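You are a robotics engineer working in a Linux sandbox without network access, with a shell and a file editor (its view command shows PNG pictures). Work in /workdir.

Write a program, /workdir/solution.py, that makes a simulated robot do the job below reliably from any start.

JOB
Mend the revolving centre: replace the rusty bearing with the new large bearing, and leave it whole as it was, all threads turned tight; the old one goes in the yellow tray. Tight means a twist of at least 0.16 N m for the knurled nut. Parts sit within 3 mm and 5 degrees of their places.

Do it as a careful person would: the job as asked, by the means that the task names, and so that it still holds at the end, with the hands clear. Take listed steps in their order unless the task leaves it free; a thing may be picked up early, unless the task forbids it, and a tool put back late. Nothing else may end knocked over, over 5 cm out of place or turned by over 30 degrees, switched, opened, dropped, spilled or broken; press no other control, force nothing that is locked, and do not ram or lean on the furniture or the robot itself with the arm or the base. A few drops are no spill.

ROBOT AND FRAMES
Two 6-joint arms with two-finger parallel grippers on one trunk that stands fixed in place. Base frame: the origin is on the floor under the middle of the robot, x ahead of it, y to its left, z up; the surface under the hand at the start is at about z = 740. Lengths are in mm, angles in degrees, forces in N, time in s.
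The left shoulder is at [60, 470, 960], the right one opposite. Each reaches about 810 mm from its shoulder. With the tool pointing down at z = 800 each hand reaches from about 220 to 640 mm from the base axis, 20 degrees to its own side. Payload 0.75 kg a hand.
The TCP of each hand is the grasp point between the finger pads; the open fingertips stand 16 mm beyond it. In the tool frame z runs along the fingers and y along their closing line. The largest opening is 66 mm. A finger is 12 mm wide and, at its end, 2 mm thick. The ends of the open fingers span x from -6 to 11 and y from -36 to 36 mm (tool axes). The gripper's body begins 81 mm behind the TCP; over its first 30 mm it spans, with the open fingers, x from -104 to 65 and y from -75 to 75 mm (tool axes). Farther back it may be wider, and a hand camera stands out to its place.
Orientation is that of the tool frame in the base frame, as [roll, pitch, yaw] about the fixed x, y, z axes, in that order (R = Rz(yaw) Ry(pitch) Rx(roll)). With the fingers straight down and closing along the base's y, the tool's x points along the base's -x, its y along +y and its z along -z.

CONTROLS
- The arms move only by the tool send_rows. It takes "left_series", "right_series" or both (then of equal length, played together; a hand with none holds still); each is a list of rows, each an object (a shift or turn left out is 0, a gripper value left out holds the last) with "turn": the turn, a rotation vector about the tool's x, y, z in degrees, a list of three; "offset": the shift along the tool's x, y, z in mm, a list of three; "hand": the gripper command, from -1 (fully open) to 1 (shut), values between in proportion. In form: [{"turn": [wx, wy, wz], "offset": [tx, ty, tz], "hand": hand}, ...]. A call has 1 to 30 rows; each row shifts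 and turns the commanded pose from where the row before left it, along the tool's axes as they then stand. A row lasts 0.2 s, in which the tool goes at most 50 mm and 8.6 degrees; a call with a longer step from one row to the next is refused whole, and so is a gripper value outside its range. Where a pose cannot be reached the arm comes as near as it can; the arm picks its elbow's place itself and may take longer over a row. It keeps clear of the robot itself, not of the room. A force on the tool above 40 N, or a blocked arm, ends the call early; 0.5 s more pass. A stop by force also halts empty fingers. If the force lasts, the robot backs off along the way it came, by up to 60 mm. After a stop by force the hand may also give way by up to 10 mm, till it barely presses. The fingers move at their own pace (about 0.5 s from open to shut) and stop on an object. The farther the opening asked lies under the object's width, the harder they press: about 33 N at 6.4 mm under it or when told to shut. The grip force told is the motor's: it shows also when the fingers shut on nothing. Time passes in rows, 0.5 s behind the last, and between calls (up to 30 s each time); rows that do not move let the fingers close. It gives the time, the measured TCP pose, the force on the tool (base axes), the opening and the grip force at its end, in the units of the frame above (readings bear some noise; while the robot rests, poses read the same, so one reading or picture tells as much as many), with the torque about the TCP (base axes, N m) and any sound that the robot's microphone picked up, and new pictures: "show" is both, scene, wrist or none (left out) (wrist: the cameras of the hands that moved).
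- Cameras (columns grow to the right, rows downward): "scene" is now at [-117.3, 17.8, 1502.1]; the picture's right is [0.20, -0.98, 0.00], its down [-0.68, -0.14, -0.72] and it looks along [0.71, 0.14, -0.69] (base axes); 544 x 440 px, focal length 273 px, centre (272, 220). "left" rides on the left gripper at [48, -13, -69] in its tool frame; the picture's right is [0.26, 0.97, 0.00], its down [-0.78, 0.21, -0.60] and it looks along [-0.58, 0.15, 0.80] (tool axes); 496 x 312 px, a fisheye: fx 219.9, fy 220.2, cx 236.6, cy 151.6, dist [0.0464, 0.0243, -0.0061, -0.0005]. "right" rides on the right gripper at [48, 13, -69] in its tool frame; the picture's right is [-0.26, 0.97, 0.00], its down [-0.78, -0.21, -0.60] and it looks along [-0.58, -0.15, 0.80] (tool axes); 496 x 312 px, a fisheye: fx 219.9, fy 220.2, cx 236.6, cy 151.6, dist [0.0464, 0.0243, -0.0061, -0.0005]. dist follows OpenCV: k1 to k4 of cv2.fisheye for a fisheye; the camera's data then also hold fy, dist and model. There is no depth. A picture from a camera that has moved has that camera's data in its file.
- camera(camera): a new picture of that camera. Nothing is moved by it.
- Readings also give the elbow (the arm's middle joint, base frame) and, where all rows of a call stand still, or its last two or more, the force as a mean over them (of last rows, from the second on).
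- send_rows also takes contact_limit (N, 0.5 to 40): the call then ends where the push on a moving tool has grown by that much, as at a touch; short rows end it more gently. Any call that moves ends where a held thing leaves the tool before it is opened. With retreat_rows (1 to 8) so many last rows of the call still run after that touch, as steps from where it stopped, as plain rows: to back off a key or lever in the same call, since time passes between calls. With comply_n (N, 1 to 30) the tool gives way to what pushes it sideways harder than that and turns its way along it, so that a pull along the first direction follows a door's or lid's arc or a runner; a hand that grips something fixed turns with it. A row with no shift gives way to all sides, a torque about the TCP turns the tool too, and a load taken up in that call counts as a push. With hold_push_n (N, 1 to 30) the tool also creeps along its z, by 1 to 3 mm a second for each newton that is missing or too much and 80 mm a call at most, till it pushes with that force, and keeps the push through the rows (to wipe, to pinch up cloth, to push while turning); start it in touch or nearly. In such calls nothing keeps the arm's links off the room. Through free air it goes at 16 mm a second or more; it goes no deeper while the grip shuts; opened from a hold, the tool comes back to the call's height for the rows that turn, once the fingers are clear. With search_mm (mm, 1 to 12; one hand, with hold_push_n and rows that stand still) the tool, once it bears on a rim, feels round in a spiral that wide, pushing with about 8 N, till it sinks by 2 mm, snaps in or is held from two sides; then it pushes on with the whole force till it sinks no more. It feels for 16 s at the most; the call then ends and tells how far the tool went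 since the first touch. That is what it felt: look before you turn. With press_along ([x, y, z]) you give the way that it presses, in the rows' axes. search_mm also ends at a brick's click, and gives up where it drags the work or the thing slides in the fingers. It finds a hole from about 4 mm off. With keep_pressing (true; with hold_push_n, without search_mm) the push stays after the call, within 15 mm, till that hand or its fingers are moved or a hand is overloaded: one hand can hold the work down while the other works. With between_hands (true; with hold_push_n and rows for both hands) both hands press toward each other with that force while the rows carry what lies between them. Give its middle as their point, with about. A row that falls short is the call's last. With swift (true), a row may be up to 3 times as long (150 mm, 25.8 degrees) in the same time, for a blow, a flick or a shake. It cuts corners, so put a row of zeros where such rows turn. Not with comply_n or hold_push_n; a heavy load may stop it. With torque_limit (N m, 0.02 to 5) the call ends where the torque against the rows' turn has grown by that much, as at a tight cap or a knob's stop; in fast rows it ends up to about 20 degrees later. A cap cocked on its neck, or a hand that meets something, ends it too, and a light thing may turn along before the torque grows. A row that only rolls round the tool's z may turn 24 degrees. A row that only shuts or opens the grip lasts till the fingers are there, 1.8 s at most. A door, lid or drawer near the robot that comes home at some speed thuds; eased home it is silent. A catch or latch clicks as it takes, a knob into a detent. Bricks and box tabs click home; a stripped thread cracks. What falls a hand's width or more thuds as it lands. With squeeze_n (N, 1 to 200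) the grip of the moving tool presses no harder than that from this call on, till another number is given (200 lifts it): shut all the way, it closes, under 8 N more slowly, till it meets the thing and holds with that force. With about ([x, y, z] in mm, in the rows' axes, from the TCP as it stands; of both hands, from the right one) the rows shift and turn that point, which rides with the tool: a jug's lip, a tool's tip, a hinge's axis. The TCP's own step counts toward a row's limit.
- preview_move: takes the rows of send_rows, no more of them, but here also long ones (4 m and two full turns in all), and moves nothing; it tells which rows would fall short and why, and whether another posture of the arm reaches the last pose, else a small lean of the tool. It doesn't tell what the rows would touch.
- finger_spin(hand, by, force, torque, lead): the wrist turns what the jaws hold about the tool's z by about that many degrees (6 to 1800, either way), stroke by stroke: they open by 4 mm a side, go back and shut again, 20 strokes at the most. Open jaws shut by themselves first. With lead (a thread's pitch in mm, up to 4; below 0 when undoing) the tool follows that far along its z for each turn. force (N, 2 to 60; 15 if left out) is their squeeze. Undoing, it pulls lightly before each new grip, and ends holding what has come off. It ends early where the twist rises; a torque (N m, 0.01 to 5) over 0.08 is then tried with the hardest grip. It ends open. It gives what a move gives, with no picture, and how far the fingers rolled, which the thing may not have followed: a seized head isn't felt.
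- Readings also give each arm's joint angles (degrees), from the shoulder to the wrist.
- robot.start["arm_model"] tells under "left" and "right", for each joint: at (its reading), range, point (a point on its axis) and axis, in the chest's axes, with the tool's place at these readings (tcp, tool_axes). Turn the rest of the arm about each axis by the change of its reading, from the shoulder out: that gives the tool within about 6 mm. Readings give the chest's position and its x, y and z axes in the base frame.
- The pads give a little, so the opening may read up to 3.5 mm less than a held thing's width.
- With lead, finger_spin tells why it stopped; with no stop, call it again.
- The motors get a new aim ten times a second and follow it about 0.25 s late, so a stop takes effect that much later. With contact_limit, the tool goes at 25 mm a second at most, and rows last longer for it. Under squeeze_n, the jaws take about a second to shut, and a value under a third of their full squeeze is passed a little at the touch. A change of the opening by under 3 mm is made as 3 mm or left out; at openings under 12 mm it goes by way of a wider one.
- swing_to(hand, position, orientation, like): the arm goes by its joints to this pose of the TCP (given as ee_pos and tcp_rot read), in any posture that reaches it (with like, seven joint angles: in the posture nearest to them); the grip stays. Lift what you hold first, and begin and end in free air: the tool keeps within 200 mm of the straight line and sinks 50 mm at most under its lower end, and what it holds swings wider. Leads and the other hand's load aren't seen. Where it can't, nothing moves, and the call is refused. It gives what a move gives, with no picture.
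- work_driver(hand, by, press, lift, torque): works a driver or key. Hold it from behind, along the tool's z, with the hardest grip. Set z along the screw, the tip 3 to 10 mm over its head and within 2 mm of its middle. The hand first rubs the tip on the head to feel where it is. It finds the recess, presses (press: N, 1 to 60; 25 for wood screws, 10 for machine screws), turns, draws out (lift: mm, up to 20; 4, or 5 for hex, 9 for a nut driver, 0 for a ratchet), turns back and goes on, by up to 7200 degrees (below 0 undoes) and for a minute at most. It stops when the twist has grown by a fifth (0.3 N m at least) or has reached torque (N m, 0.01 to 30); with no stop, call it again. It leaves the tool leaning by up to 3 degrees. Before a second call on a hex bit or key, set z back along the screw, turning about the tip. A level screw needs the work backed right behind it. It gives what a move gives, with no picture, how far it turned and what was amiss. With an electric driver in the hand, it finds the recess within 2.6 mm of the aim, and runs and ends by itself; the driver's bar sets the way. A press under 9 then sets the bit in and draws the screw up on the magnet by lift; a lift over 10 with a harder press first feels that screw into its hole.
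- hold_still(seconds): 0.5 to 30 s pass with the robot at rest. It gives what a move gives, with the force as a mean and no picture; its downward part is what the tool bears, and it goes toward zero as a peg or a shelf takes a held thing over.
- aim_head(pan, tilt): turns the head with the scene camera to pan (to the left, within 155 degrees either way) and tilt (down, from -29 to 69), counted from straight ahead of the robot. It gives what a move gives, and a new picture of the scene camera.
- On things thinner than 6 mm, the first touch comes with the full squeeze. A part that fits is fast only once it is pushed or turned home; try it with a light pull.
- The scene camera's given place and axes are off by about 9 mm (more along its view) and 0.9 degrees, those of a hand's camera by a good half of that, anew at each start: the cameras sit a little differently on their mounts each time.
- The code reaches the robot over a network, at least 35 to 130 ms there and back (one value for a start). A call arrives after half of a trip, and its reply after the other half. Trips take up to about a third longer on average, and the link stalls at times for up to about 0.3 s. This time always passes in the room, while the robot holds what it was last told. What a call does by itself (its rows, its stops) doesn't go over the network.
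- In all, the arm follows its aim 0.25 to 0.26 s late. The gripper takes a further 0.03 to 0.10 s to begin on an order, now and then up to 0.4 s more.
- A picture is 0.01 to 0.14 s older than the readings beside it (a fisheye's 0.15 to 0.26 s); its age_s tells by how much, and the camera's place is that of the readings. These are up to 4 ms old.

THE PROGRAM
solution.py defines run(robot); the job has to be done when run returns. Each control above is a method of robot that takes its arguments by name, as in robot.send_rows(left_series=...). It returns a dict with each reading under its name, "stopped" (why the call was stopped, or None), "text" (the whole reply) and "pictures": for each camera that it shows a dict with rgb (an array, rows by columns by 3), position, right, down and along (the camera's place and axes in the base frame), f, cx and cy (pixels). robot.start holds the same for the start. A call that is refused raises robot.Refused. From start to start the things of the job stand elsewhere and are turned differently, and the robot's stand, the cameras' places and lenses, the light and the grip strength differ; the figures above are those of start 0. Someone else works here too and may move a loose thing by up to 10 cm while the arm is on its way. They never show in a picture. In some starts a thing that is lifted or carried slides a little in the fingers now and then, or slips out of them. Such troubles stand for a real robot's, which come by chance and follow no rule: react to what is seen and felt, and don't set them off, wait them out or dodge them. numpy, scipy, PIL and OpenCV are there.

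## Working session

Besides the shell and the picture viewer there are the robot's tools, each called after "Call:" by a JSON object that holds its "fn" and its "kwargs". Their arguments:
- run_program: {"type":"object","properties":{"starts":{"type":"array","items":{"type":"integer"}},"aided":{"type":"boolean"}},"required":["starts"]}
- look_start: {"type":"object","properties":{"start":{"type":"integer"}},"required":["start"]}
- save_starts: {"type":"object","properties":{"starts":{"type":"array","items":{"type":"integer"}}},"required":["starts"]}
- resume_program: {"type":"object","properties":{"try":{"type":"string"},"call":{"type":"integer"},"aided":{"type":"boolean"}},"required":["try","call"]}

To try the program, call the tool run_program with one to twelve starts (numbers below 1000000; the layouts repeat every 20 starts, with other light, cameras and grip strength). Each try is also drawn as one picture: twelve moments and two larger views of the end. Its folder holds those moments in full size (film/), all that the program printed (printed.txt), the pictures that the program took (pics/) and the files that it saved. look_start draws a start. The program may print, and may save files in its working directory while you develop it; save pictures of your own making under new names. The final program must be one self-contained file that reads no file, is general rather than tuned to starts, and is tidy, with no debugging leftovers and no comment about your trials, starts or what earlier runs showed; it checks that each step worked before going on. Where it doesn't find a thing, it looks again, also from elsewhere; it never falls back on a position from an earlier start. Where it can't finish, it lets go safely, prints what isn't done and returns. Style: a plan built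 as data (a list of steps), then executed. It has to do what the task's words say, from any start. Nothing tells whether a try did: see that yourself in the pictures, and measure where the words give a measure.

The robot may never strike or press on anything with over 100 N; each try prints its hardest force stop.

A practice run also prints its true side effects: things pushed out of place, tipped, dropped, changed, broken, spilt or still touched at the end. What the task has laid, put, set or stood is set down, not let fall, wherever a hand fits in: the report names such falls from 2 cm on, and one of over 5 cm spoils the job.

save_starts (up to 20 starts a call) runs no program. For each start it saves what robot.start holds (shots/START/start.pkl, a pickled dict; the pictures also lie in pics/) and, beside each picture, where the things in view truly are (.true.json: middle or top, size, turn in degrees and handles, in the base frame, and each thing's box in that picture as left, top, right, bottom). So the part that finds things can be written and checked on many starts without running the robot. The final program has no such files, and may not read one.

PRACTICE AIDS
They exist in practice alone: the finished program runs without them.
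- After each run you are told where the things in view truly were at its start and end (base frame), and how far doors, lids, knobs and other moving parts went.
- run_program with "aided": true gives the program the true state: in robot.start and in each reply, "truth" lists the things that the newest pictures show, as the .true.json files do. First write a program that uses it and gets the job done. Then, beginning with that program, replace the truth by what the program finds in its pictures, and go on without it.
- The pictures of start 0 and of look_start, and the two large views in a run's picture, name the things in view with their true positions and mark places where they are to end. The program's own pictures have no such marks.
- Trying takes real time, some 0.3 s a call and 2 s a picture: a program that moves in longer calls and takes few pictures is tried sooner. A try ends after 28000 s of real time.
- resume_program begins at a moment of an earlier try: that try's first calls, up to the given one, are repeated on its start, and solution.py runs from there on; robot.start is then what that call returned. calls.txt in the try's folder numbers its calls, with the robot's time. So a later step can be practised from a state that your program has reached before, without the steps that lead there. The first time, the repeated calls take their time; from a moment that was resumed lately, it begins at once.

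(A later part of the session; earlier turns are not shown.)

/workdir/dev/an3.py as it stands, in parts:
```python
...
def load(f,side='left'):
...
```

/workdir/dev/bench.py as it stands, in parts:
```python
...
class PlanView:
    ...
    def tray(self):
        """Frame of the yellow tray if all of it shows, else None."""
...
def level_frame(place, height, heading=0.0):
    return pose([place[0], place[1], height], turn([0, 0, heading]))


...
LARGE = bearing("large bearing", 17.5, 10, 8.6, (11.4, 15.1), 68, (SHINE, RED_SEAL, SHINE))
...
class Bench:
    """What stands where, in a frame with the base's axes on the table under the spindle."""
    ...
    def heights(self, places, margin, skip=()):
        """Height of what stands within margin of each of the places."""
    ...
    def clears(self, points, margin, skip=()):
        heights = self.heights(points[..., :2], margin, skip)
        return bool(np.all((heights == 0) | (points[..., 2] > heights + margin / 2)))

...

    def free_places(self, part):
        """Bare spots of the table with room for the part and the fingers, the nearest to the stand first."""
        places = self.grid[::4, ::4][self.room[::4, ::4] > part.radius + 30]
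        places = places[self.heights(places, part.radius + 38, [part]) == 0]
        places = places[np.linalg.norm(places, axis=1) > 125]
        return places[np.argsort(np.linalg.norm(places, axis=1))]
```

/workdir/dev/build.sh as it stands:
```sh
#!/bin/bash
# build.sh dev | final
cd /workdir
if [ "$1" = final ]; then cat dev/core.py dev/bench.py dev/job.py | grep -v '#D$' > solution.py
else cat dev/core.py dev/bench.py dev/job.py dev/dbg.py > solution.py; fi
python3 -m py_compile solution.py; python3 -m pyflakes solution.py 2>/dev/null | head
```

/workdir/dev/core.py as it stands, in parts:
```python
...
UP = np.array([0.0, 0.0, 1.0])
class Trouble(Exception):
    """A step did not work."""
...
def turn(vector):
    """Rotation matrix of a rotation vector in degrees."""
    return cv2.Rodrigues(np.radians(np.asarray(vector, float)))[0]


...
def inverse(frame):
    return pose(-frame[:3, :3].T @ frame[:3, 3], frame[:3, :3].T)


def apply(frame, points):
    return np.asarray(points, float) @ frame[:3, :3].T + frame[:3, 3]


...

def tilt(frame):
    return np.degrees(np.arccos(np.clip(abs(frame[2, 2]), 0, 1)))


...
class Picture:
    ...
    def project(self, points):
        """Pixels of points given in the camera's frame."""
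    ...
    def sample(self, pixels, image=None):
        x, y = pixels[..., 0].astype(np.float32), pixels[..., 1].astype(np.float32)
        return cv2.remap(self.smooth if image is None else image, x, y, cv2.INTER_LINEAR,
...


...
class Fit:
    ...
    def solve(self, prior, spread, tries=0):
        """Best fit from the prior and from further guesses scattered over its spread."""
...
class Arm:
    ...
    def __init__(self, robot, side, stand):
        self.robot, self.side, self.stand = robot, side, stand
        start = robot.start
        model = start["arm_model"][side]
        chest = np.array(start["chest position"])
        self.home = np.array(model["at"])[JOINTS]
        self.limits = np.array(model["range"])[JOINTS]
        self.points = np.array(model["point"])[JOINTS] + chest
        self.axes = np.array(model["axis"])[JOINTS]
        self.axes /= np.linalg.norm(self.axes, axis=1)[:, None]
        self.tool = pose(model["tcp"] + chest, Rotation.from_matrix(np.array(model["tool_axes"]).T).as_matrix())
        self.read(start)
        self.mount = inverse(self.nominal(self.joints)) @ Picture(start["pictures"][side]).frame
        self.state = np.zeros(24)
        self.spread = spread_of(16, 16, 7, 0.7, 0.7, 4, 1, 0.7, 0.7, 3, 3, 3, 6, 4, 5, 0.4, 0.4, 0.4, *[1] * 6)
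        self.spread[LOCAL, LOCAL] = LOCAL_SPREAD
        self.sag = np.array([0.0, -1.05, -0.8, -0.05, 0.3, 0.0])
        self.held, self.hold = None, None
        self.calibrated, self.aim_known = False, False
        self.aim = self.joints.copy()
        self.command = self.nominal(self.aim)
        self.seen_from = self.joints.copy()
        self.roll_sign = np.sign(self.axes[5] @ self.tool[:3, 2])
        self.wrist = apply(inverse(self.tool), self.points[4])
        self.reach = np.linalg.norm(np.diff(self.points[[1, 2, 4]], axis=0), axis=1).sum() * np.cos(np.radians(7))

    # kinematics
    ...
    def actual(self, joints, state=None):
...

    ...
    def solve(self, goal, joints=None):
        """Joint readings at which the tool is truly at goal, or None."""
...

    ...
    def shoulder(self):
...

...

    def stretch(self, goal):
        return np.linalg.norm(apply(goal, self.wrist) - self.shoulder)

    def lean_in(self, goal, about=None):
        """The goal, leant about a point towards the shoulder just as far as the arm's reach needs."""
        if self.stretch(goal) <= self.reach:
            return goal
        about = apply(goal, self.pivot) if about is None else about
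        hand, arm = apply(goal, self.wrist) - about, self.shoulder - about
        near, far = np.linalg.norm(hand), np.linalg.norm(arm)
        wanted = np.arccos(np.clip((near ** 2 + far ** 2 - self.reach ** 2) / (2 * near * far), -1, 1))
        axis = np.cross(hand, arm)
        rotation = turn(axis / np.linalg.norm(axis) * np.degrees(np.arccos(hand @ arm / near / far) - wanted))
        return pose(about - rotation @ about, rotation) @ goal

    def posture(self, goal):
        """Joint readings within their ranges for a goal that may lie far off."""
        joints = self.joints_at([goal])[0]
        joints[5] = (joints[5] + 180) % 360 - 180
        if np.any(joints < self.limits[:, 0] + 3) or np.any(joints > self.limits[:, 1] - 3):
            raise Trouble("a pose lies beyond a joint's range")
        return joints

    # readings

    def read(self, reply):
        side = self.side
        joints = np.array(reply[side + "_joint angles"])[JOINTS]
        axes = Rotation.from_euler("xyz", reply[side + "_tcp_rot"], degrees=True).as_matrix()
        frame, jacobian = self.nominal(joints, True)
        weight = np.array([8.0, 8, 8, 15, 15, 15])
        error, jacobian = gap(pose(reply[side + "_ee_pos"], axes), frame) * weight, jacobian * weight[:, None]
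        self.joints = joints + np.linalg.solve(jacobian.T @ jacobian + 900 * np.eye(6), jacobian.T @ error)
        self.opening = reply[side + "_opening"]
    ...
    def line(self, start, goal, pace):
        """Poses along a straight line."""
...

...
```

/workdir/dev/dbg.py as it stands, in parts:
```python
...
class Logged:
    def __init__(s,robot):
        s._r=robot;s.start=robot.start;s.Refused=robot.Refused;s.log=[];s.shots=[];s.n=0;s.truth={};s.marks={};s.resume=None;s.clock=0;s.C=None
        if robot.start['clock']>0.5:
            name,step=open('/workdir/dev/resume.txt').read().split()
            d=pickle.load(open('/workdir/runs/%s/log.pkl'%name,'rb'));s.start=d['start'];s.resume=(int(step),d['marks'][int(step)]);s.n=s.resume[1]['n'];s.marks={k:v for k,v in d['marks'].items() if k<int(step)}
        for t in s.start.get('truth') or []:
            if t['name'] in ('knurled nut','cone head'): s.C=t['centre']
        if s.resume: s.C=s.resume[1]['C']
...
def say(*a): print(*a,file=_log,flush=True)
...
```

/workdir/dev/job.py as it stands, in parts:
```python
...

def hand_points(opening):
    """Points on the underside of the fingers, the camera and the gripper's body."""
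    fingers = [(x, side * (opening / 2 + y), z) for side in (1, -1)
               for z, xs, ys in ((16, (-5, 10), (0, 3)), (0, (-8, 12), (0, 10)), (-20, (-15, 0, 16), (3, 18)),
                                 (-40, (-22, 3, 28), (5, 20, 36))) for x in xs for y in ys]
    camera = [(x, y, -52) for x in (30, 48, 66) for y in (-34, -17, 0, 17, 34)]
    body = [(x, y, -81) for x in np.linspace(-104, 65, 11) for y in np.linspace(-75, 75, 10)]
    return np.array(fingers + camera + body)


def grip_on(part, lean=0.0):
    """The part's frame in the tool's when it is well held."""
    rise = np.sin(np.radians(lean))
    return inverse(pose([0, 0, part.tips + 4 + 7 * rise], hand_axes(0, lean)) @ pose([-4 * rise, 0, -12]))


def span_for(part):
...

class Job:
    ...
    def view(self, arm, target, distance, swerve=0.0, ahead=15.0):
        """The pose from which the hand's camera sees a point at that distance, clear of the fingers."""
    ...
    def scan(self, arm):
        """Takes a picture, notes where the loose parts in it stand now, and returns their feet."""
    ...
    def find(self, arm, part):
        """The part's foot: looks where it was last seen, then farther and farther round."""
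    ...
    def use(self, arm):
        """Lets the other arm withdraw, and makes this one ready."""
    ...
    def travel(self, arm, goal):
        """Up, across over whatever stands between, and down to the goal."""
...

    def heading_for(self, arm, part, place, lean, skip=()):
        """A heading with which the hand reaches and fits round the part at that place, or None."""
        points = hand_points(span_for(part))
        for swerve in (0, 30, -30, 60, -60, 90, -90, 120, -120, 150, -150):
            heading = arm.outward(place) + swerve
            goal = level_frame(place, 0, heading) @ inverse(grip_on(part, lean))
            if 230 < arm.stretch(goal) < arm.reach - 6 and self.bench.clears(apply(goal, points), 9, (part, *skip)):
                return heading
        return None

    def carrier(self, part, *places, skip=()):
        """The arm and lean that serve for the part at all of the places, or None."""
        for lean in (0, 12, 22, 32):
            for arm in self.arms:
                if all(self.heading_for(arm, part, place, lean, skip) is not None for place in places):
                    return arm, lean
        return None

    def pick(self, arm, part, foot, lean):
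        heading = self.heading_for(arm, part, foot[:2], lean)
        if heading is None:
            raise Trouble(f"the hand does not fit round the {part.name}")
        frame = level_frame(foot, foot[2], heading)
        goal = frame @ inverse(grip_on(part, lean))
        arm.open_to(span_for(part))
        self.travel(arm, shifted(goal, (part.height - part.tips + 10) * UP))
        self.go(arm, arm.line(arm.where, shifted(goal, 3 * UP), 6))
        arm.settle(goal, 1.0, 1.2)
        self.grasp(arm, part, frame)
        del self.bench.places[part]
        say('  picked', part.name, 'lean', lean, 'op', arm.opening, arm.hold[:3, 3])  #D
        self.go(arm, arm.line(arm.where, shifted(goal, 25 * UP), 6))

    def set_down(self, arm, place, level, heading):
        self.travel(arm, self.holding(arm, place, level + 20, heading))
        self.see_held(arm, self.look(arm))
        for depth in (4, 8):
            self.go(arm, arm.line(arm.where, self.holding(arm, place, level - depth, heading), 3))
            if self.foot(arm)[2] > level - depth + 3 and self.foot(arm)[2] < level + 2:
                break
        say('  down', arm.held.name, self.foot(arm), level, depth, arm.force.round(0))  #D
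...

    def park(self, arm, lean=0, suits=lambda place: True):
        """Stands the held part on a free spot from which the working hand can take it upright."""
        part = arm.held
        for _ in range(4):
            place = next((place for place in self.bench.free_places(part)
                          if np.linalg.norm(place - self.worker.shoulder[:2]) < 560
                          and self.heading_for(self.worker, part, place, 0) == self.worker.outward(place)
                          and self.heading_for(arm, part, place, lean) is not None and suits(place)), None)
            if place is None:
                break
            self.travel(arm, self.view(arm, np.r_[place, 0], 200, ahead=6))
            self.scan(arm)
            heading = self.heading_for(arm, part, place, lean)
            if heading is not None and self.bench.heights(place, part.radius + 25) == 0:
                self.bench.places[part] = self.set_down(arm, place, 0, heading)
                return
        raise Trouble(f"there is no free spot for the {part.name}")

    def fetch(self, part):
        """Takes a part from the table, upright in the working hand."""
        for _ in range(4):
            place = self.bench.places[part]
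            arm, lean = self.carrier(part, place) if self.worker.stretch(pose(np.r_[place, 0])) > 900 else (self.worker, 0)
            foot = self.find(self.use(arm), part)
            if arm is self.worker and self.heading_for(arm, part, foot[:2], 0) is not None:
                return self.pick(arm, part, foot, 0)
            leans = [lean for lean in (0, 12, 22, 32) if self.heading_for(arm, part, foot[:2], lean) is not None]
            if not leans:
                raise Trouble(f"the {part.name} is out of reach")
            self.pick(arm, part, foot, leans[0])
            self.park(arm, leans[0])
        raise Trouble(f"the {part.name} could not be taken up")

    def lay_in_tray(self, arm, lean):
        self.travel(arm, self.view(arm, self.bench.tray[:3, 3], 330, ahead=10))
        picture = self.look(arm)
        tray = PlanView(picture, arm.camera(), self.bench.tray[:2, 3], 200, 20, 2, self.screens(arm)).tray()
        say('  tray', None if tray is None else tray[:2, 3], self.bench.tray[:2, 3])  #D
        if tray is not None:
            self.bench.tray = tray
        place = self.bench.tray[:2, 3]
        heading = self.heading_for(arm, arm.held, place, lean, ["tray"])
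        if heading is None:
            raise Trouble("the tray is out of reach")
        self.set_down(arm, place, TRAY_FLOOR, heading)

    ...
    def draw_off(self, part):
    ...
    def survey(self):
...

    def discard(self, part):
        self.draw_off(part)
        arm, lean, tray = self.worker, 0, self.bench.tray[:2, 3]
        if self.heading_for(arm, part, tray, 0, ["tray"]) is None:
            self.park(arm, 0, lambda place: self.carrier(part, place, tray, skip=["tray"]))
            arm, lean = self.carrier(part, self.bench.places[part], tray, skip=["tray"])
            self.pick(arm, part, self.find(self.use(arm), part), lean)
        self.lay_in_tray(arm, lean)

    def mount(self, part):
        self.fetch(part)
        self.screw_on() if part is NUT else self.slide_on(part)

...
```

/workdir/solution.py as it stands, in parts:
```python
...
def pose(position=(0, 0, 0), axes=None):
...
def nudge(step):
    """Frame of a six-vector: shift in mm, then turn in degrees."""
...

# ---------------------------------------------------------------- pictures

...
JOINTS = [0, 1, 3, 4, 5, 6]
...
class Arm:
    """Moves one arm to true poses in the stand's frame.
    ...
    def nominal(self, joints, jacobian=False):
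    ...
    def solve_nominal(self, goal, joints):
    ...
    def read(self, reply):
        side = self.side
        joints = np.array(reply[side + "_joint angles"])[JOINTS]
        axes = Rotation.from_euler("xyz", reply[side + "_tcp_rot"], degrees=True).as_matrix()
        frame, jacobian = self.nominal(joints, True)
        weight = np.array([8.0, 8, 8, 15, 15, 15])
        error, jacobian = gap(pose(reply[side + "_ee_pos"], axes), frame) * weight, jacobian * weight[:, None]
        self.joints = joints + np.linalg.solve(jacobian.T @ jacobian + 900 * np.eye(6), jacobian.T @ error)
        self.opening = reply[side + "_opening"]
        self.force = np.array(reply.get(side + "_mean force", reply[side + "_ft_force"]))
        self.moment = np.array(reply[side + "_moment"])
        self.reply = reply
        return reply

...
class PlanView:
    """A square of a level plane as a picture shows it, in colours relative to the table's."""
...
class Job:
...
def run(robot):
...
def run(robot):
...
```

```bash
cd /workdir; cat > dev/mock.py <<'E'
import sys,os,pickle,glob,time
os.makedirs('/tmp/mock',exist_ok=True);os.chdir('/tmp/mock')
exec(open('/workdir/solution.py').read())
class Mock:
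    class Refused(Exception): pass
    def __init__(s,k,move=None):
        f=sorted(glob.glob('/workdir/runs/*_start%d/scene.pkl'%k))[-1]
        s.start,a,s.scene=pickle.load(open(f,'rb'));s.start=dict(s.start,clock=0)
        s.A={side:Arm(s,side,pose()) for side in ('left','right')};s.op={'left':66,'right':66};s.width=0;s.t=0;s.emin=99
        s.cmd={side:a.nominal(a.joints) for side,a in s.A.items()}
    def reply(s):
        r=dict(stopped=None,clock=s.t,text='')
        for side,a in s.A.items():
            F=a.nominal(a.joints);r[side+'_joint angles']=np.insert(a.joints,2,0);r[side+'_ee_pos']=F[:3,3];r[side+'_tcp_rot']=Rotation.from_matrix(F[:3,:3]).as_euler('xyz',degrees=True)
            r[side+'_opening']=s.op[side];r[side+'_ft_force']=[0,0,0];r[side+'_moment']=[0,0,0]
        return r
    def send_rows(s,left_series=None,right_series=None,swift=False,**k):
        side='left' if left_series else 'right';a=s.A[side];rows=left_series or right_series;assert len(rows)<=30
        q=a.joints+a.sag
        for row in rows:
            o,t=row.get('offset',[0,0,0]),row.get('turn',[0,0,0]);m=3 if swift else 1
            assert np.linalg.norm(o)<=50*m and (np.linalg.norm(t)<=8.6*m or (np.linalg.norm(t)<=24.001 and not any(o) and not any(t[:2])))
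            s.cmd[side]=s.cmd[side]@nudge(np.r_[o,t]);q=a.solve_nominal(s.cmd[side],q);s.t+=.2
            assert q is not None and (q>a.limits[:,0]).all() and (q<a.limits[:,1]).all(),q
            s.emin=min(s.emin,q[2])
            if 'hand' in row: s.op[side]=max(33.3*(1-row['hand']),s.width if row['hand']==1 else 0)
        a.joints=q-a.sag;s.t+=.6;return s.reply()
    def swing_to(s,hand,position,orientation,like):
        a=s.A[hand];s.cmd[hand]=pose(position,Rotation.from_euler('xyz',orientation,degrees=True).as_matrix());a.joints=np.array(like)[JOINTS]-a.sag;return s.reply()
    def aim_head(s,**k): return s.reply()
    def camera(s,camera): return dict(pictures=s.scene['pictures'] if camera=='scene' else s.start['pictures'])
g0=Job.grasp
def grasp(s,arm,part,frame,*a,**k): M.width=2*part.radius-1.4;return g0(s,arm,part,frame,*a,**k)
Job.grasp=grasp;Job.see_stand=lambda *a,**k:True;Job.see_held=lambda *a,**k:0;Arm.learn=lambda *a:None;shot=lambda *a:None
Job.scan=lambda s,arm,*a,**k:{p:np.r_[x,0] for p,x in s.bench.places.items()};PlanView.tray0=PlanView.tray
PlanView.tray=lambda s:s.tray0() if s.cell==3 else None
sd=Job.set_down
def set_down(s,arm,place,level,heading): ev.append('%s>%s%s'%(arm.held.name[:3],arm.side[0],place.round(0).astype(int)));return sd(s,arm,place,level,heading)
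Job.set_down=set_down;pk=Job.pick
def pick(s,arm,part,foot,lean):
    if lean or arm is not s.worker: ev.append('pick %s %s lean%d'%(part.name[:3],arm.side[0],lean))
    return pk(s,arm,part,foot,lean)
Job.pick=pick
for k in map(int,sys.argv[1:]):
    M=Mock(k);ev=[];t=time.time();run(M);print(k,'t%.0f cpu%.0f elbow%.0f'%(M.t,time.time()-t,M.emin),*ev)
E
python3 dev/mock.py 20 21 22 23 24 25 26 27 28 29 2>&1 | cut -c1-330
```

```text
could not put the rusty bearing in the tray: a pose lies beyond a joint's range
20 t347 cpu2 elbow24 knu>l[-120  -40] fla>l[ -8 136] con>l[-120   56] sma>l[-88 136] bra>l[-136 -104] rus>l[-184   -8]
could not fit the new large bearing: the large bearing is out of reach
21 t324 cpu2 elbow24 knu>l[  2 128] fla>l[-142  -16] con>l[-126   64] sma>l[-78 144] bra>l[ 66 128] rus>l[ -92 -120]
could not fit the new large bearing: a pose lies beyond a joint's range
22 t320 cpu2 elbow35 knu>l[  6 132] fla>l[-106  100] con>l[ 86 148] sma>l[-58 164] bra>l[-170   68] rus>l[-138  -63]
23 t944 cpu5 elbow24 knu>l[ -2 126] fla>l[-130  -18] con>l[-114   62] sma>l[ 78 126] bra>l[-66 142] rus>l[-151 -155] pick lar l lean12 lar>l[ 30 190]
could not fit the new large bearing: the large bearing is out of reach
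24 t328 cpu3 elbow24 knu>l[ 36 120] fla>l[-124  -24] con>l[-124   56] sma>l[-44 136] bra>l[100 104] rus>l[ -53 -187]
could not fit the new large bearing: a pose lies beyond a joint's range
25 t354 cpu2 elbow24 knu>l[-124  -30] fla>l[  4 130] con>l[-108   66] sma>l[-76 146] bra>l[-172   18] rus>l[ 68 162] pick rus l lean12 rus>l[-148 -194]
could not put the rusty bearing in the tray: a pose lies beyond a joint's range
26 t343 cpu2 elbow24 knu>l[ 50 120] fla>l[-14 136] con>l[-110   88] sma>l[-142  -72] bra>l[-174    8] rus>l[-206   72]
27 t1009 cpu5 elbow24 knu>l[-114  -56] fla>l[ -2 136] con>l[-82 136] sma>l[-162   -8] bra>l[-146   56] rus>l[-178  -88] pick rus r lean0 rus>r[-107 -270] pick lar l lean22 lar>l[-178  -88]
28 t1007 cpu6 elbow24 knu>l[-124  -22] fla>l[-92 -86] con>l[-108   74] sma>l[-28 122] bra>l[ 52 122] rus>l[ -28 -150] pick rus r lean12 rus>r[ -20 -332] pick lar l lean22 lar>l[ -12 -134]
29 t966 cpu6 elbow23 knu>r[  46 -120] fla>r[-130   -8] con>r[ -50 -136] sma>r[-130  -88] bra>r[-162   56] rus>r[ -88 -315] pick lar r lean32 lar>r[  78 -184]
```

```bash
cd /workdir; python3 - <<'E'
def edit(f,*pairs):
    s=open(f).read()
    for a,b in pairs:
        assert s.count(a)==1,(s.count(a),a)
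        s=s.replace(a,b)
    open(f,'w').write(s)
open('dev/ed.py','w').write('''def edit(f,*pairs):
    s=open(f).read()
    for a,b in pairs:
        assert s.count(a)==1,(s.count(a),a)
        s=s.replace(a,b)
    open(f,'w').write(s)
def between(f,a,b,new):
    s=open(f).read();assert s.count(a)==1,(s.count(a),a)
    i=s.index(a);j=s.index(b,i+1);open(f,'w').write(s[:i]+new+s[j:])
''')
import sys;sys.path.insert(0,'dev')
from ed import *
between('dev/core.py','    def posture(self, goal):','    # readings','''    def posture(self, goal):
        """Joint readings within their ranges for a goal that may lie far off."""
        goal = self.lean_in(goal)
        outward = self.outward(apply(goal, self.wrist))
        roll = outward - np.degrees(np.arctan2(-goal[0, 1], goal[1, 1]))
        guess = np.array([-outward, 30, 60, 0, 80, (180 - roll) % 360 - 180])
        joints = self.solve(goal, guess)
        if joints is None or np.any(joints < self.limits[:, 0] + 3) or np.any(joints > self.limits[:, 1] - 3):
            say('    POSTURE', guess, joints)  #D
            raise Trouble("a pose is out of reach")
        return joints

''')
edit('dev/job.py',
("for swerve in (0, 30, -30, 60, -60, 90, -90, 120, -120, 150, -150):","for swerve in sorted(range(-150, 151, 15), key=abs):"),
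("self.bench.clears(apply(goal, points), 9,","self.bench.clears(apply(goal, points), 6,"),
("for lean in (0, 12, 22, 32):\n            for arm in self.arms:","for arm, leans in zip(2 * self.arms, [(0, 12, 22, 32)] * 2 + [(42,)] * 2):\n            for lean in leans:"),
("in self.bench.free_places(part)","in self.bench.free_places(part, self.worker.shoulder)"))
between('dev/job.py','    def fetch(self, part):','    def lay_in_tray','''    def fetch(self, part):
        """Takes a part from the table, upright in the working hand, if need be by way of a better spot."""
        arm = (self.carrier(part, self.bench.places[part]) or (self.worker,))[0]
        for _ in range(5):
            foot = self.find(self.use(arm), part)
            carrier = self.carrier(part, foot[:2])
            if carrier is None:
                raise Trouble(f"no hand gets at the {part.name}")
            if carrier[0] is not arm:
                arm = carrier[0]
                continue
            self.pick(arm, part, foot, carrier[1])
            if carrier == (self.worker, 0):
                return
            self.park(*carrier)
            arm = self.worker
        raise Trouble(f"the {part.name} could not be taken up")

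''')
edit('dev/bench.py',
('''    def free_places(self, part):
        """Bare spots of the table with room for the part and the fingers, the nearest to the stand first."""''','''    def free_places(self, part, shoulder):
        """Bare spots with room for the part and the fingers, first those between stand and shoulder."""'''),
("np.argsort(np.linalg.norm(places, axis=1))","np.argsort(np.linalg.norm(places - 0.2 * shoulder[:2], axis=1))"))
edit('dev/mock.py',("Job.pick=pick\n","""Job.pick=pick;b0=Bench.__init__
def binit(s,p):
    b0(s,p);T={x['name']:x for x in M.start['truth']+M.scene['truth']};s.places[LARGE]=np.array(T['large bearing']['centre'][:2])-T['knurled nut']['centre'][:2]
Bench.__init__=binit
"""))
E
dev/build.sh dev; python3 dev/mock.py 20 21 22 23 24 25 26 27 28 29 2>&1 | cut -c1-330; grep POSTURE /tmp/mock/log.txt
```

```text
could not fit the new large bearing: a pose is out of reach
20 t363 cpu3 elbow24 knu>l[-120   72] fla>l[-88 136] con>l[-136   -8] sma>l[-168  120] bra>l[-184   56] rus>l[ -8 136] pick rus l lean42 rus>l[ -78 -252]
could not fit the new large bearing: a pose is out of reach
21 t335 cpu2 elbow24 knu>l[-110   96] fla>l[-158   48] con>l[-30 128] sma>l[-126  -16] bra>l[-110  160] rus>l[ -92 -120]
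could not fit the new large bearing: a pose is out of reach
22 t338 cpu2 elbow24 knu>l[-106  100] fla>l[-170   68] con>l[-26 132] sma>l[-138  164] bra>l[-74 196] rus>l[-138  -63]
23 t944 cpu5 elbow24 knu>l[-114   78] fla>l[-82 142] con>l[-130   -2] sma>l[-162  126] bra>l[-18 126] rus>l[-151 -155] pick lar l lean12 lar>l[-194   46]
could not fit the new large bearing: no hand gets at the large bearing
24 t326 cpu2 elbow24 knu>l[-108   88] fla>l[-28 136] con>l[-140  -24] sma>l[-92 168] bra>l[-156  136] rus>l[ -53 -187]
could not fit the new large bearing: a pose is out of reach
25 t352 cpu2 elbow24 knu>l[-108   98] fla>l[-156   50] con>l[-28 130] sma>l[-156  146] bra>l[-92 178] rus>l[-124  -30] pick rus l lean12 rus>l[-148 -194]
26 t966 cpu6 elbow24 knu>l[-110   88] fla>l[-94 152] con>l[-14 136] sma>l[-174   56] bra>l[-158  136] rus>l[-62 216] pick rus l lean42 rus>l[  15 -182]
27 t956 cpu6 elbow24 knu>l[-98 104] fla>l[-162   72] con>l[-18 136] sma>l[-146  152] bra>l[-162    8] rus>l[-82 184] pick rus l lean42 rus>l[-107 -270]
28 t987 cpu6 elbow24 knu>l[-108   90] fla>l[-156   42] con>l[-44 138] sma>l[-124  -22] bra>l[-124  154] rus>l[ 52 122] pick rus l lean42 rus>l[ -20 -332] pick lar l lean22 lar>l[ 52 122]
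could not find the centre, the new bearing and the tray: a pose is out of reach
29 t8 cpu0 elbow47
    POSTURE [43.1 30.  60.   0.  80.  -0. ] [43.1 67.5 25.3 -0.  68.8 -0. ]
    POSTURE [-54.5  30.   60.    0.   80.   43.2] [ 54.5  58.9  25.2   0.   74.2 314.6]
    POSTURE [-51.2  30.   60.    0.   80.   44.8] [ 51.1  57.5  25.2   0.1  81.4 314. ]
    POSTURE [43.1 30.  60.   0.  80.   0. ] [43.  67.2 25.2 -0.  72.2 -0. ]
    POSTURE [-49.3  30.   60.    0.   80.   47.6] [ 49.3  47.8  39.9  -0.   92.3 312.4]
```

```bash
cd /workdir; python3 - <<'E'
import sys;sys.path.insert(0,'dev')
from ed import *
edit('dev/core.py',("""        self.reach = np.linalg.norm(np.diff(self.points[[1, 2, 4]], axis=0), axis=1).sum() * np.cos(np.radians(7))
""","""        links = np.diff(self.points[[1, 2, 4]], axis=0)
        self.length = np.linalg.norm(links, axis=1).sum()
        self.lowest = elevation(links[0]) - (self.limits[1, 1] - 2 - self.home[1])
"""),
('''def tilt(frame):
    return np.degrees(np.arccos(np.clip(abs(frame[2, 2]), 0, 1)))''','''def elevation(vector):
    return np.degrees(np.arctan2(vector[2], np.hypot(vector[0], vector[1])))'''))
between('dev/core.py','    def stretch(self, goal):','    # readings','''    def stretch(self, goal):
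        """The wrist's distance from the shoulder, and the most that elbow and shoulder allow."""
        way = apply(goal, self.wrist) - self.shoulder
        return np.linalg.norm(way), self.length * np.cos(np.radians(max(7, self.lowest - elevation(way))))

    def lean_in(self, goal, about=None):
        """The goal, leant about a point towards the shoulder just as far as the arm's reach needs."""
        about = apply(goal, self.pivot) if about is None else about
        for _ in range(4):
            stretch, reach = self.stretch(goal)
            if stretch < reach + 0.05:
                break
            hand, arm = apply(goal, self.wrist) - about, self.shoulder - about
            near, far = np.linalg.norm(hand), np.linalg.norm(arm)
            wanted = np.arccos(np.clip((near ** 2 + far ** 2 - reach ** 2) / (2 * near * far), -1, 1))
            axis = np.cross(hand, arm)
            rotation = turn(axis / np.linalg.norm(axis) * np.degrees(np.arccos(hand @ arm / near / far) - wanted))
            goal = pose(about - rotation @ about, rotation) @ goal
        return goal

    def posture(self, goal):
        """Joint readings within their ranges for a goal that may lie far off."""
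        goal = self.lean_in(goal)
        guess = np.array([self.outward(apply(goal, self.wrist)) * self.axes[0, 2], 30, 60, 0, 80, 0])
        rolled = self.actual(guess)[:3, :3].T @ goal[:3, 1]
        guess[5] = self.roll_sign * np.degrees(np.arctan2(-rolled[0], rolled[1]))
        joints = self.solve(goal, guess)
        if joints is None or np.any(joints < self.limits[:, 0]) or np.any(joints > self.limits[:, 1]):
            say('    POSTURE', guess, joints)  #D
            raise Trouble("a pose is out of reach")
        return joints

''')
between('dev/job.py','    def heading_for(self','    def pick(self','''    def heading_for(self, arm, part, place, lean, skip=()):
        """A heading with which the hand reaches and fits round the part at that place, or None."""
        points = hand_points(span_for(part))
        for swerve in sorted(range(-150, 151, 15), key=abs):
            heading = arm.outward(place) + swerve
            goal = level_frame(place, 0, heading) @ inverse(grip_on(part, lean))
            stretch, reach = arm.stretch(goal)
            if 200 < stretch < reach - 1 and self.bench.clears(apply(goal, points), 6, (part, *skip)):
                return heading
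        return None

    def carriers(self, part, place, skip=()):
        """The arms and leans that serve for the part at that place, the handiest first."""
        worker, helper = self.arms
        ways = [(worker, 0), (worker, 12), (worker, 22), (worker, 32), (helper, 0), (helper, 12), (helper, 22),
                (helper, 32), (worker, 42), (helper, 42), (worker, 50), (helper, 50)]
        return ((arm, lean) for arm, lean in ways if self.heading_for(arm, part, place, lean, skip) is not None)

    def carrier(self, part):
        return next(self.carriers(part, self.bench.places[part]), None)

    def hinders(self, part, place):
        """Whether the part, standing there, would be in the way of taking up another."""
        places = self.bench.places
        near = [other for other in places if np.linalg.norm(places[other] - place) < 190]
        before = [self.carrier(other) for other in near]
        places[part] = place
        after = [self.carrier(other) for other in near]
        del places[part]
        return before != after

    def spot_for(self, part, *carriers):
        """A free spot that suits the carriers as well as the upright working hand, or None."""
        worker = self.worker
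        for place in self.bench.free_places(part, worker.shoulder):
            if (np.linalg.norm(place - worker.shoulder[:2]) < 565
                    and all(self.heading_for(arm, part, place, lean) is not None for arm, lean in carriers)
                    and self.heading_for(worker, part, place, 0) is not None and not self.hinders(part, place)):
                return place
        return None

''')
between('dev/job.py','    def park(self','    def lay_in_tray','''    def park(self, arm, lean=0, *carriers):
        """Stands the held part on a free spot."""
        part = arm.held
        for _ in range(4):
            place = self.spot_for(part, (arm, lean), *carriers)
            if place is None:
                break
            self.travel(arm, self.view(arm, np.r_[place, 0], 200, ahead=6))
            self.scan(arm)
            heading = self.heading_for(arm, part, place, lean)
            if heading is not None and self.bench.heights(place, part.radius + 25) == 0:
                self.bench.places[part] = self.set_down(arm, place, 0, heading)
                return
        raise Trouble(f"there is no free spot for the {part.name}")

    def fetch(self, part):
        """Takes a part from the table, upright in the working hand, if need be by way of a better spot."""
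        arm = self.worker
        for _ in range(5):
            arm = (self.carrier(part) or (arm,))[0]
            foot = self.find(self.use(arm), part)
            carrier = self.carrier(part)
            if carrier is None:
                raise Trouble(f"no hand gets at the {part.name}")
            if carrier[0] is arm:
                self.pick(arm, part, foot, carrier[1])
                if carrier == (self.worker, 0):
                    return
                self.park(*carrier)
        raise Trouble(f"the {part.name} could not be taken up")

''')
between('dev/job.py','    def discard(self','    def mount(self','''    def discard(self, part):
        self.draw_off(part)
        carriers = self.carriers(part, self.bench.tray[:2, 3], ["tray"])
        arm, lean = next(carrier for carrier in carriers if self.spot_for(part, carrier) is not None)
        if (arm, lean) != (self.worker, 0):
            self.park(self.worker, 0, (arm, lean))
            self.pick(arm, part, self.find(self.use(arm), part), lean)
        self.lay_in_tray(arm, lean)

''')
edit('dev/mock.py',("(q<a.limits[:,1]).all()","(q<a.limits[:,1]+1).all()"))
E
dev/build.sh dev; python3 dev/mock.py 20 21 22 23 24 25 26 27 28 29 2>&1 | cut -c1-330; grep POSTURE /tmp/mock/log.txt
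```

```text
20 t1037 cpu7 elbow23 knu>l[-104   72] fla>l[-56 120] con>l[-152    8] sma>l[-152  120] bra>l[-104  168] rus>l[-168 -104] pick rus r lean0 rus>r[ -78 -252] pick lar l lean32 lar>l[-216   72]
could not fit the new large bearing: no hand gets at the large bearing
21 t327 cpu3 elbow24 knu>l[-110   64] fla>l[-62 112] con>l[-158  128] sma>l[-142    0] bra>l[  2 128] rus>l[ -92 -120]
could not fit the new large bearing: there is no free spot for the large bearing
22 t365 cpu3 elbow24 knu>l[-106   68] fla>l[-58 116] con>l[-154  132] sma>l[-10 164] bra>l[-90 180] rus>l[-138  -63] pick lar r lean42
23 t951 cpu6 elbow24 knu>l[-98  78] fla>l[-50 126] con>l[-146   14] sma>l[-146  126] bra>l[-98 174] rus>l[-151 -155] pick lar l lean12 lar>l[ 30 126]
24 t955 cpu6 elbow24 knu>l[-108   88] fla>l[-44 120] con>l[-108  168] sma>l[-140   24] bra>l[-124  -40] rus>l[ -53 -187] pick lar l lean32 lar>l[ 36 120]
could not fit the new large bearing: no hand gets at the large bearing
25 t360 cpu3 elbow24 knu>l[-108   82] fla>l[-60 130] con>l[-156   18] sma>l[-140  146] bra>l[  4 130] rus>l[-204   82] pick rus l lean12 rus>l[-148 -194]
26 t997 cpu6 elbow24 knu>l[-94  88] fla>l[-158   72] con>l[-30 136] sma>l[-126  152] bra>l[-174    8] rus>l[-142  -72] pick rus r lean0 rus>r[  15 -182]
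27 t981 cpu6 elbow24 knu>l[-98 104] fla>l[-162   72] con>l[-18 136] sma>l[-146  152] bra>l[-162    8] rus>l[-114  -72] pick rus r lean0 rus>r[-107 -270]
could not fit the new large bearing: a pose is out of reach
28 t414 cpu3 elbow24 knu>l[-108   74] fla>l[-60 122] con>l[-140   -6] sma>l[-140  138] bra>l[  4 138] rus>l[-156 -102] pick rus r lean0 rus>r[ -20 -332] pick lar l lean22 lar>l[-76 202]
29 t966 cpu6 elbow23 knu>r[ -98 -104] fla>r[ -34 -136] con>r[  46 -136] sma>r[-146  -56] bra>r[ -98 -168] rus>r[ -88 -315] pick lar r lean22 lar>r[-162 -136]
```

```bash
cd /workdir; ls runs/010_start1/film | head -20; python3 - <<'E'
from PIL import Image
import glob
f=sorted(glob.glob('runs/010_start1/film/*'))
print(Image.open(f[0]).size)
E
python3 dev/mont.py $(ls runs/010_start1/film/*.png | sed -n '2p;3p;5p;6p') -c 2 -s 1.0
```

```text
00_0s.png
01_27s.png
02_64s.png
03_91s.png
04_118s.png
05_148s.png
06_217s.png
07_273s.png
08_345s.png
09_431s.png
10_604s.png
11_675s.png
(640, 400)
```

View /workdir/pics/m.png

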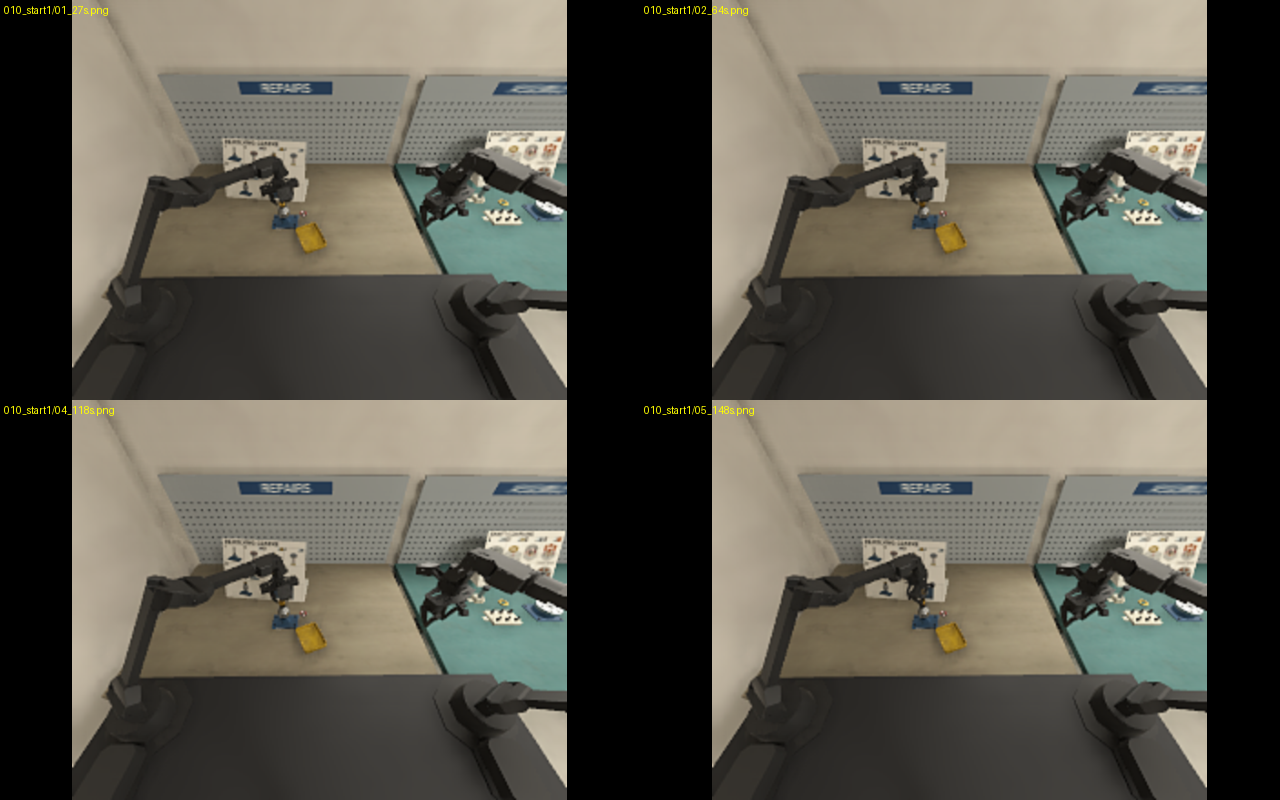

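```bash
cd /workdir; cat dev/core.py > solution.py; cat >> solution.py <<'E'
import pickle
def run(robot):
    robot.swing_to(hand='right',position=[310,-430,1040],orientation=[180,0,180])
    robot.aim_head(pan=12,tilt=38);out=[]
    P=np.array([290,40,1200.]);v=P+[-30,100,0]-[-117,18,1502];v/=np.linalg.norm(v);z=np.cross(v,UP);z/=np.linalg.norm(z);u=np.cross(z,v)
    for R in (np.c_[np.cross(v,z),v,z],np.c_[v,np.cross(z,v),z],np.c_[-v,-np.cross(z,v),z]):
        try: r=robot.swing_to(hand='left',position=P.tolist(),orientation=Rotation.from_matrix(R).as_euler('xyz',degrees=True).tolist())
        except robot.Refused as e: print(str(e)[:100]);continue
        out.append((r,robot.camera(camera='scene')))
    pickle.dump(out,open('hand.pkl','wb'))
E
```

```text
(no output)
```

Call:
{"fn": "run_program", "kwargs": {"starts": [27]}}

```text
start 27: the program ran to its end; ended at 11 s after 8 calls; force stops 0; side effects: none; picture: runs/014_start27/film.png
truly, at the start (base frame, mm): large bearing middle [392.0, 117.0, 745.0], turned -49.0 degrees; cone head middle [480.0, 90.0, 829.0], turned -90.0 degrees; flanged collar middle [480.0, 90.0, 852.0], turned -90.0 degrees; knurled nut middle [480.0, 90.0, 871.0], turned -90.0 degrees; scrap tray top [367.0, -184.0, 744.0], turned -119.0 degrees; yellow tray middle [367.0, -184.0, 752.0], turned -119.0 degrees; leaflet middle [675.0, 174.0, 873.0], turned -81.0 degrees
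truly, at the end (base frame, mm): large bearing middle [392.0, 117.0, 745.0], turned -49.0 degrees; cone head middle [480.0, 90.0, 829.0], turned -90.0 degrees; flanged collar middle [480.0, 90.0, 852.0], turned -90.0 degrees; knurled nut middle [480.0, 90.0, 871.0], turned -90.0 degrees; scrap tray top [367.0, -184.0, 744.0], turned -119.0 degrees; yellow tray middle [367.0, -184.0, 752.0], turned -119.0 degrees
```

```bash
cd /workdir; cat > /tmp/h.py <<'E'
import sys,pickle,glob;sys.path.insert(0,'/workdir/dev')
from core import *
out=pickle.load(open(sorted(glob.glob('runs/*/hand.pkl'))[-1],'rb'));ims=[]
for i,(r,c) in enumerate(out):
    p=Picture(c['pictures']['scene']);T=pose(r['left_ee_pos'],Rotation.from_euler('xyz',r['left_tcp_rot'],degrees=True).as_matrix())
    a,z=np.meshgrid(np.arange(-130,130,.5),np.arange(-260,40,.5),indexing='ij')
    side=abs((inverse(T)@p.frame)[1,3])>abs((inverse(T)@p.frame)[0,3])
    G=np.dstack([a,0*a,z] if side else [0*a,a,z]);im=p.sample(p.project(apply(inverse(p.frame)@T,G)),p.rgb.astype(np.float32))
    im=np.clip(255*(im/255)**.55,0,255).astype(np.uint8).copy()
    for k in range(-120,130,40): cv2.line(im,(0,(k+130)*2),(599,(k+130)*2),(0,255,0),1);cv2.putText(im,('x' if side else 'y')+str(k),(2,(k+130)*2-3),0,.4,(255,255,0))
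    for k in range(-240,40,40): cv2.line(im,((k+260)*2,0),((k+260)*2,519),(0,255,0),1);cv2.putText(im,str(k),((k+260)*2+2,515),0,.4,(255,255,0))
    ims.append(im)
cv2.imwrite('pics/m.png',np.hstack(ims)[:,:,::-1])
E
python3 /tmp/h.py
```

```text
(no output)
```

View /workdir/pics/m.png

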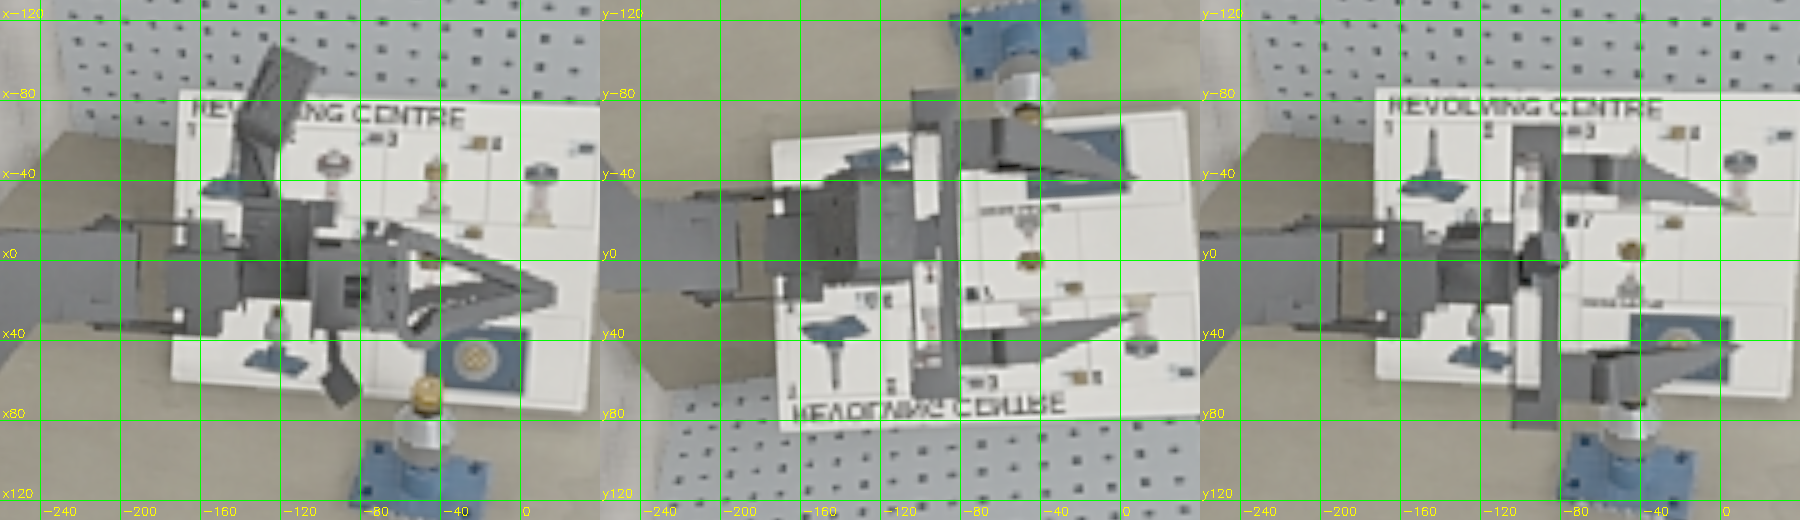

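```bash
cd /workdir; python3 - <<'E'
import sys;sys.path.insert(0,'dev')
from ed import *
between('dev/job.py','def hand_points(opening):','def grip_on','''def hand_points(opening):
    """Points on the underside of the fingers, their rail, both cameras and the wrist."""
    fingers = [(x, side * (opening / 2 + y), z) for side in (1, -1)
               for z, xs, ys in ((16, (-5, 10), (0, 3)), (0, (-8, 12), (0, 10)), (-20, (-15, 0, 16), (3, 18)),
                                 (-42, (-22, 3, 28), (5, 18, 31))) for x in xs for y in ys]
    rail = [(x, y, z) for x, z in ((-22, -81), (0, -81), (22, -81), (22, -105)) for y in np.linspace(-77, 77, 10)]
    arms = [(x, y, z) for y in (-26, -9, 9, 26) for x, z in
            ((44, -76), (64, -76), (64, -100), (25, -125), (28, -145), (28, -170), (28, -195),
             (-44, -95), (-66, -114), (-90, -106), (-112, -100), (-120, -122))]
    return np.array(fingers + rail + arms)


''')
edit('dev/job.py',("range(-150, 151, 15)","range(-150, 151, 10)"),(", (worker, 50), (helper, 50)]","]"))
E
dev/build.sh dev; python3 dev/mock.py 20 21 22 23 24 25 26 27 28 29 2>&1 | cut -c1-330; grep POSTURE /tmp/mock/log.txt
```

```text
20 t1031 cpu7 elbow23 knu>l[-104   72] fla>l[-56 120] con>l[-152    8] sma>l[-152  120] bra>l[-104  168] rus>l[-168 -104] pick rus r lean0 rus>r[ -78 -252] pick lar l lean32 lar>l[-216   72]
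21 t945 cpu6 elbow24 knu>l[-110   64] fla>l[-62 112] con>l[-158  128] sma>l[-142    0] bra>l[  2 128] rus>l[ -92 -120] pick lar l lean12 lar>l[-206   48]
could not fit the new large bearing: there is no free spot for the large bearing
22 t362 cpu3 elbow24 knu>l[-106   68] fla>l[-58 116] con>l[-154  132] sma>l[-10 164] bra>l[-90 180] rus>l[-138  -63] pick lar r lean42
23 t946 cpu6 elbow24 knu>l[-98  78] fla>l[-50 126] con>l[-146   14] sma>l[-146  126] bra>l[-98 174] rus>l[-151 -155] pick lar l lean12 lar>l[ 30 126]
24 t949 cpu6 elbow24 knu>l[-108   88] fla>l[-44 120] con>l[-140  -24] sma>l[-92 168] bra>l[-156  136] rus>l[ -53 -187] pick lar l lean12 lar>l[ 36 120]
could not fit the new large bearing: no hand gets at the large bearing
25 t357 cpu3 elbow24 knu>l[-108   82] fla>l[-60 130] con>l[-156   18] sma>l[-140  146] bra>l[  4 130] rus>l[-204   82] pick rus l lean12 rus>l[-148 -194]
26 t993 cpu6 elbow24 knu>l[-94  88] fla>l[-158   72] con>l[-30 136] sma>l[-126  152] bra>l[-174    8] rus>l[-142  -72] pick rus r lean0 rus>r[  15 -182]
27 t978 cpu6 elbow24 knu>l[-98 104] fla>l[-162   72] con>l[-18 136] sma>l[-146  152] bra>l[-162    8] rus>l[-114  -72] pick rus r lean0 rus>r[-107 -270]
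28 t971 cpu6 elbow24 knu>l[-108   74] fla>l[-60 122] con>l[-140   -6] sma>l[-140  138] bra>l[  4 138] rus>l[-156 -102] pick rus r lean0 rus>r[ -20 -332]
29 t937 cpu6 elbow23 knu>r[ -98 -104] fla>r[ -34 -136] con>r[  46 -136] sma>r[-146  -56] bra>r[ -98 -168] rus>r[ -88 -315]
```

```bash
cd /workdir; cat > /tmp/fe.py <<'E'
import sys
ks=sys.argv[1:];sys.argv=sys.argv[:1]
exec(open('/workdir/dev/mock.py').read())
for k in map(int,ks):
    M=Mock(k);_R[0]=Logged(M);J=Job(_R[0]);J.survey();J.bench.stack=[];place=J.bench.places[LARGE];P=hand_points(49)
    for arm in J.arms:
        print(k,arm.side,np.linalg.norm(arm.shoulder[:2]-place))
        for lean in (20,26,32,38,44):
            row=''
            for sw in range(-60,61,10):
                g=level_frame(place,0,arm.outward(place)+sw)@inverse(grip_on(LARGE,lean));a,b=arm.stretch(g)
                m=max([m for m in range(0,20,2) if J.bench.clears(apply(g,P),m,[LARGE])],default=-1)
                row+=' %4d/%-3d'%(b-a,m)
            print(lean,row)
E
python3 /tmp/fe.py 22 25
```

```text
22 left 669.2485487470257
20   -44/12   -33/2    -24/4    -16/6    -10/2     -6/-1    -5/0     -6/0    -10/-1   -16/0    -23/12   -33/10   -44/0  
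26   -37/12   -24/2    -11/-1    -1/6      5/0     10/-1    12/-1    10/-1     6/-1    -1/-1   -11/10   -23/0    -37/0  
32   -33/12   -16/6     -1/-1    11/-1    20/0     26/-1    28/-1    26/-1    20/-1    11/-1    -1/2    -16/-1   -33/0  
38   -30/12   -10/4      6/-1    21/-1    32/0     39/-1    42/-1    39/-1    32/-1    21/-1     6/-1   -10/-1   -30/2  
44   -30/12    -7/2     12/-1    29/-1    42/-1    49/-1    52/-1    49/-1    42/-1    29/-1    12/-1    -7/-1   -29/-1 
22 right 712.9106676155155
20   -87/0    -76/6    -67/16   -59/2    -53/6    -50/12   -49/10   -50/6    -53/6    -59/6    -67/12   -76/12   -87/12 
26   -80/-1   -67/4    -54/6    -44/-1   -37/6    -32/12   -30/8    -32/6    -37/6    -44/8    -54/14   -66/14   -80/14 
32   -75/-1   -59/6    -44/0    -31/-1   -22/8    -16/12   -14/8    -16/6    -22/6    -31/8    -44/14   -58/14   -75/14 
38   -72/-1   -53/0    -35/0    -20/-1    -9/4     -2/12     0/8     -2/6     -9/6    -20/8    -35/14   -52/14   -72/14 
44   -71/-1   -49/-1   -29/-1   -12/-1     0/6      8/12    10/8      8/6      0/4    -12/8    -29/14   -49/14   -71/14 
25 left 659.5483606226309
20   -34/-1   -23/0    -14/2     -6/0      0/-1     2/-1     3/-1     2/-1     0/0     -6/8    -14/0    -23/-1   -34/0  
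26   -28/-1   -14/-1    -1/2      8/-1    15/-1    20/-1    21/-1    20/-1    15/-1     8/-1    -2/-1   -14/-1   -28/-1 
32   -23/-1    -6/-1     8/-1    20/-1    30/-1    36/-1    38/-1    36/-1    30/-1    20/-1     8/-1    -6/-1   -23/-1 
38   -21/-1    -1/-1    16/0     31/-1    42/-1    49/-1    51/-1    49/-1    42/-1    31/-1    16/-1    -1/-1   -21/-1 
44   -20/-1     1/-1    21/-1    38/-1    51/-1    59/-1    62/-1    59/-1    51/-1    38/-1    21/-1     1/-1   -20/-1 
25 right 687.188503978348
20   -61/10   -51/2    -41/-1   -34/0    -28/0    -24/0    -23/-1   -24/2    -28/-1   -34/-1   -41/4    -51/8    -61/12 
26   -55/0    -41/0    -29/-1   -19/-1   -11/-1    -7/-1    -5/-1    -7/2    -11/0    -19/-1   -29/2    -41/8    -55/12 
32   -50/-1   -33/0    -18/-1    -6/-1     3/-1     8/-1    10/-1     8/0      3/0     -6/-1   -18/2    -33/8    -50/10 
38   -47/-1   -28/-1   -10/-1     4/-1    15/-1    22/-1    24/-1    22/0     15/0      4/-1   -10/2    -27/6    -47/4  
44   -46/-1   -24/-1    -4/0     12/-1    24/-1    32/-1    35/0     32/0     24/0     12/-1    -4/2    -24/6    -46/0  
```

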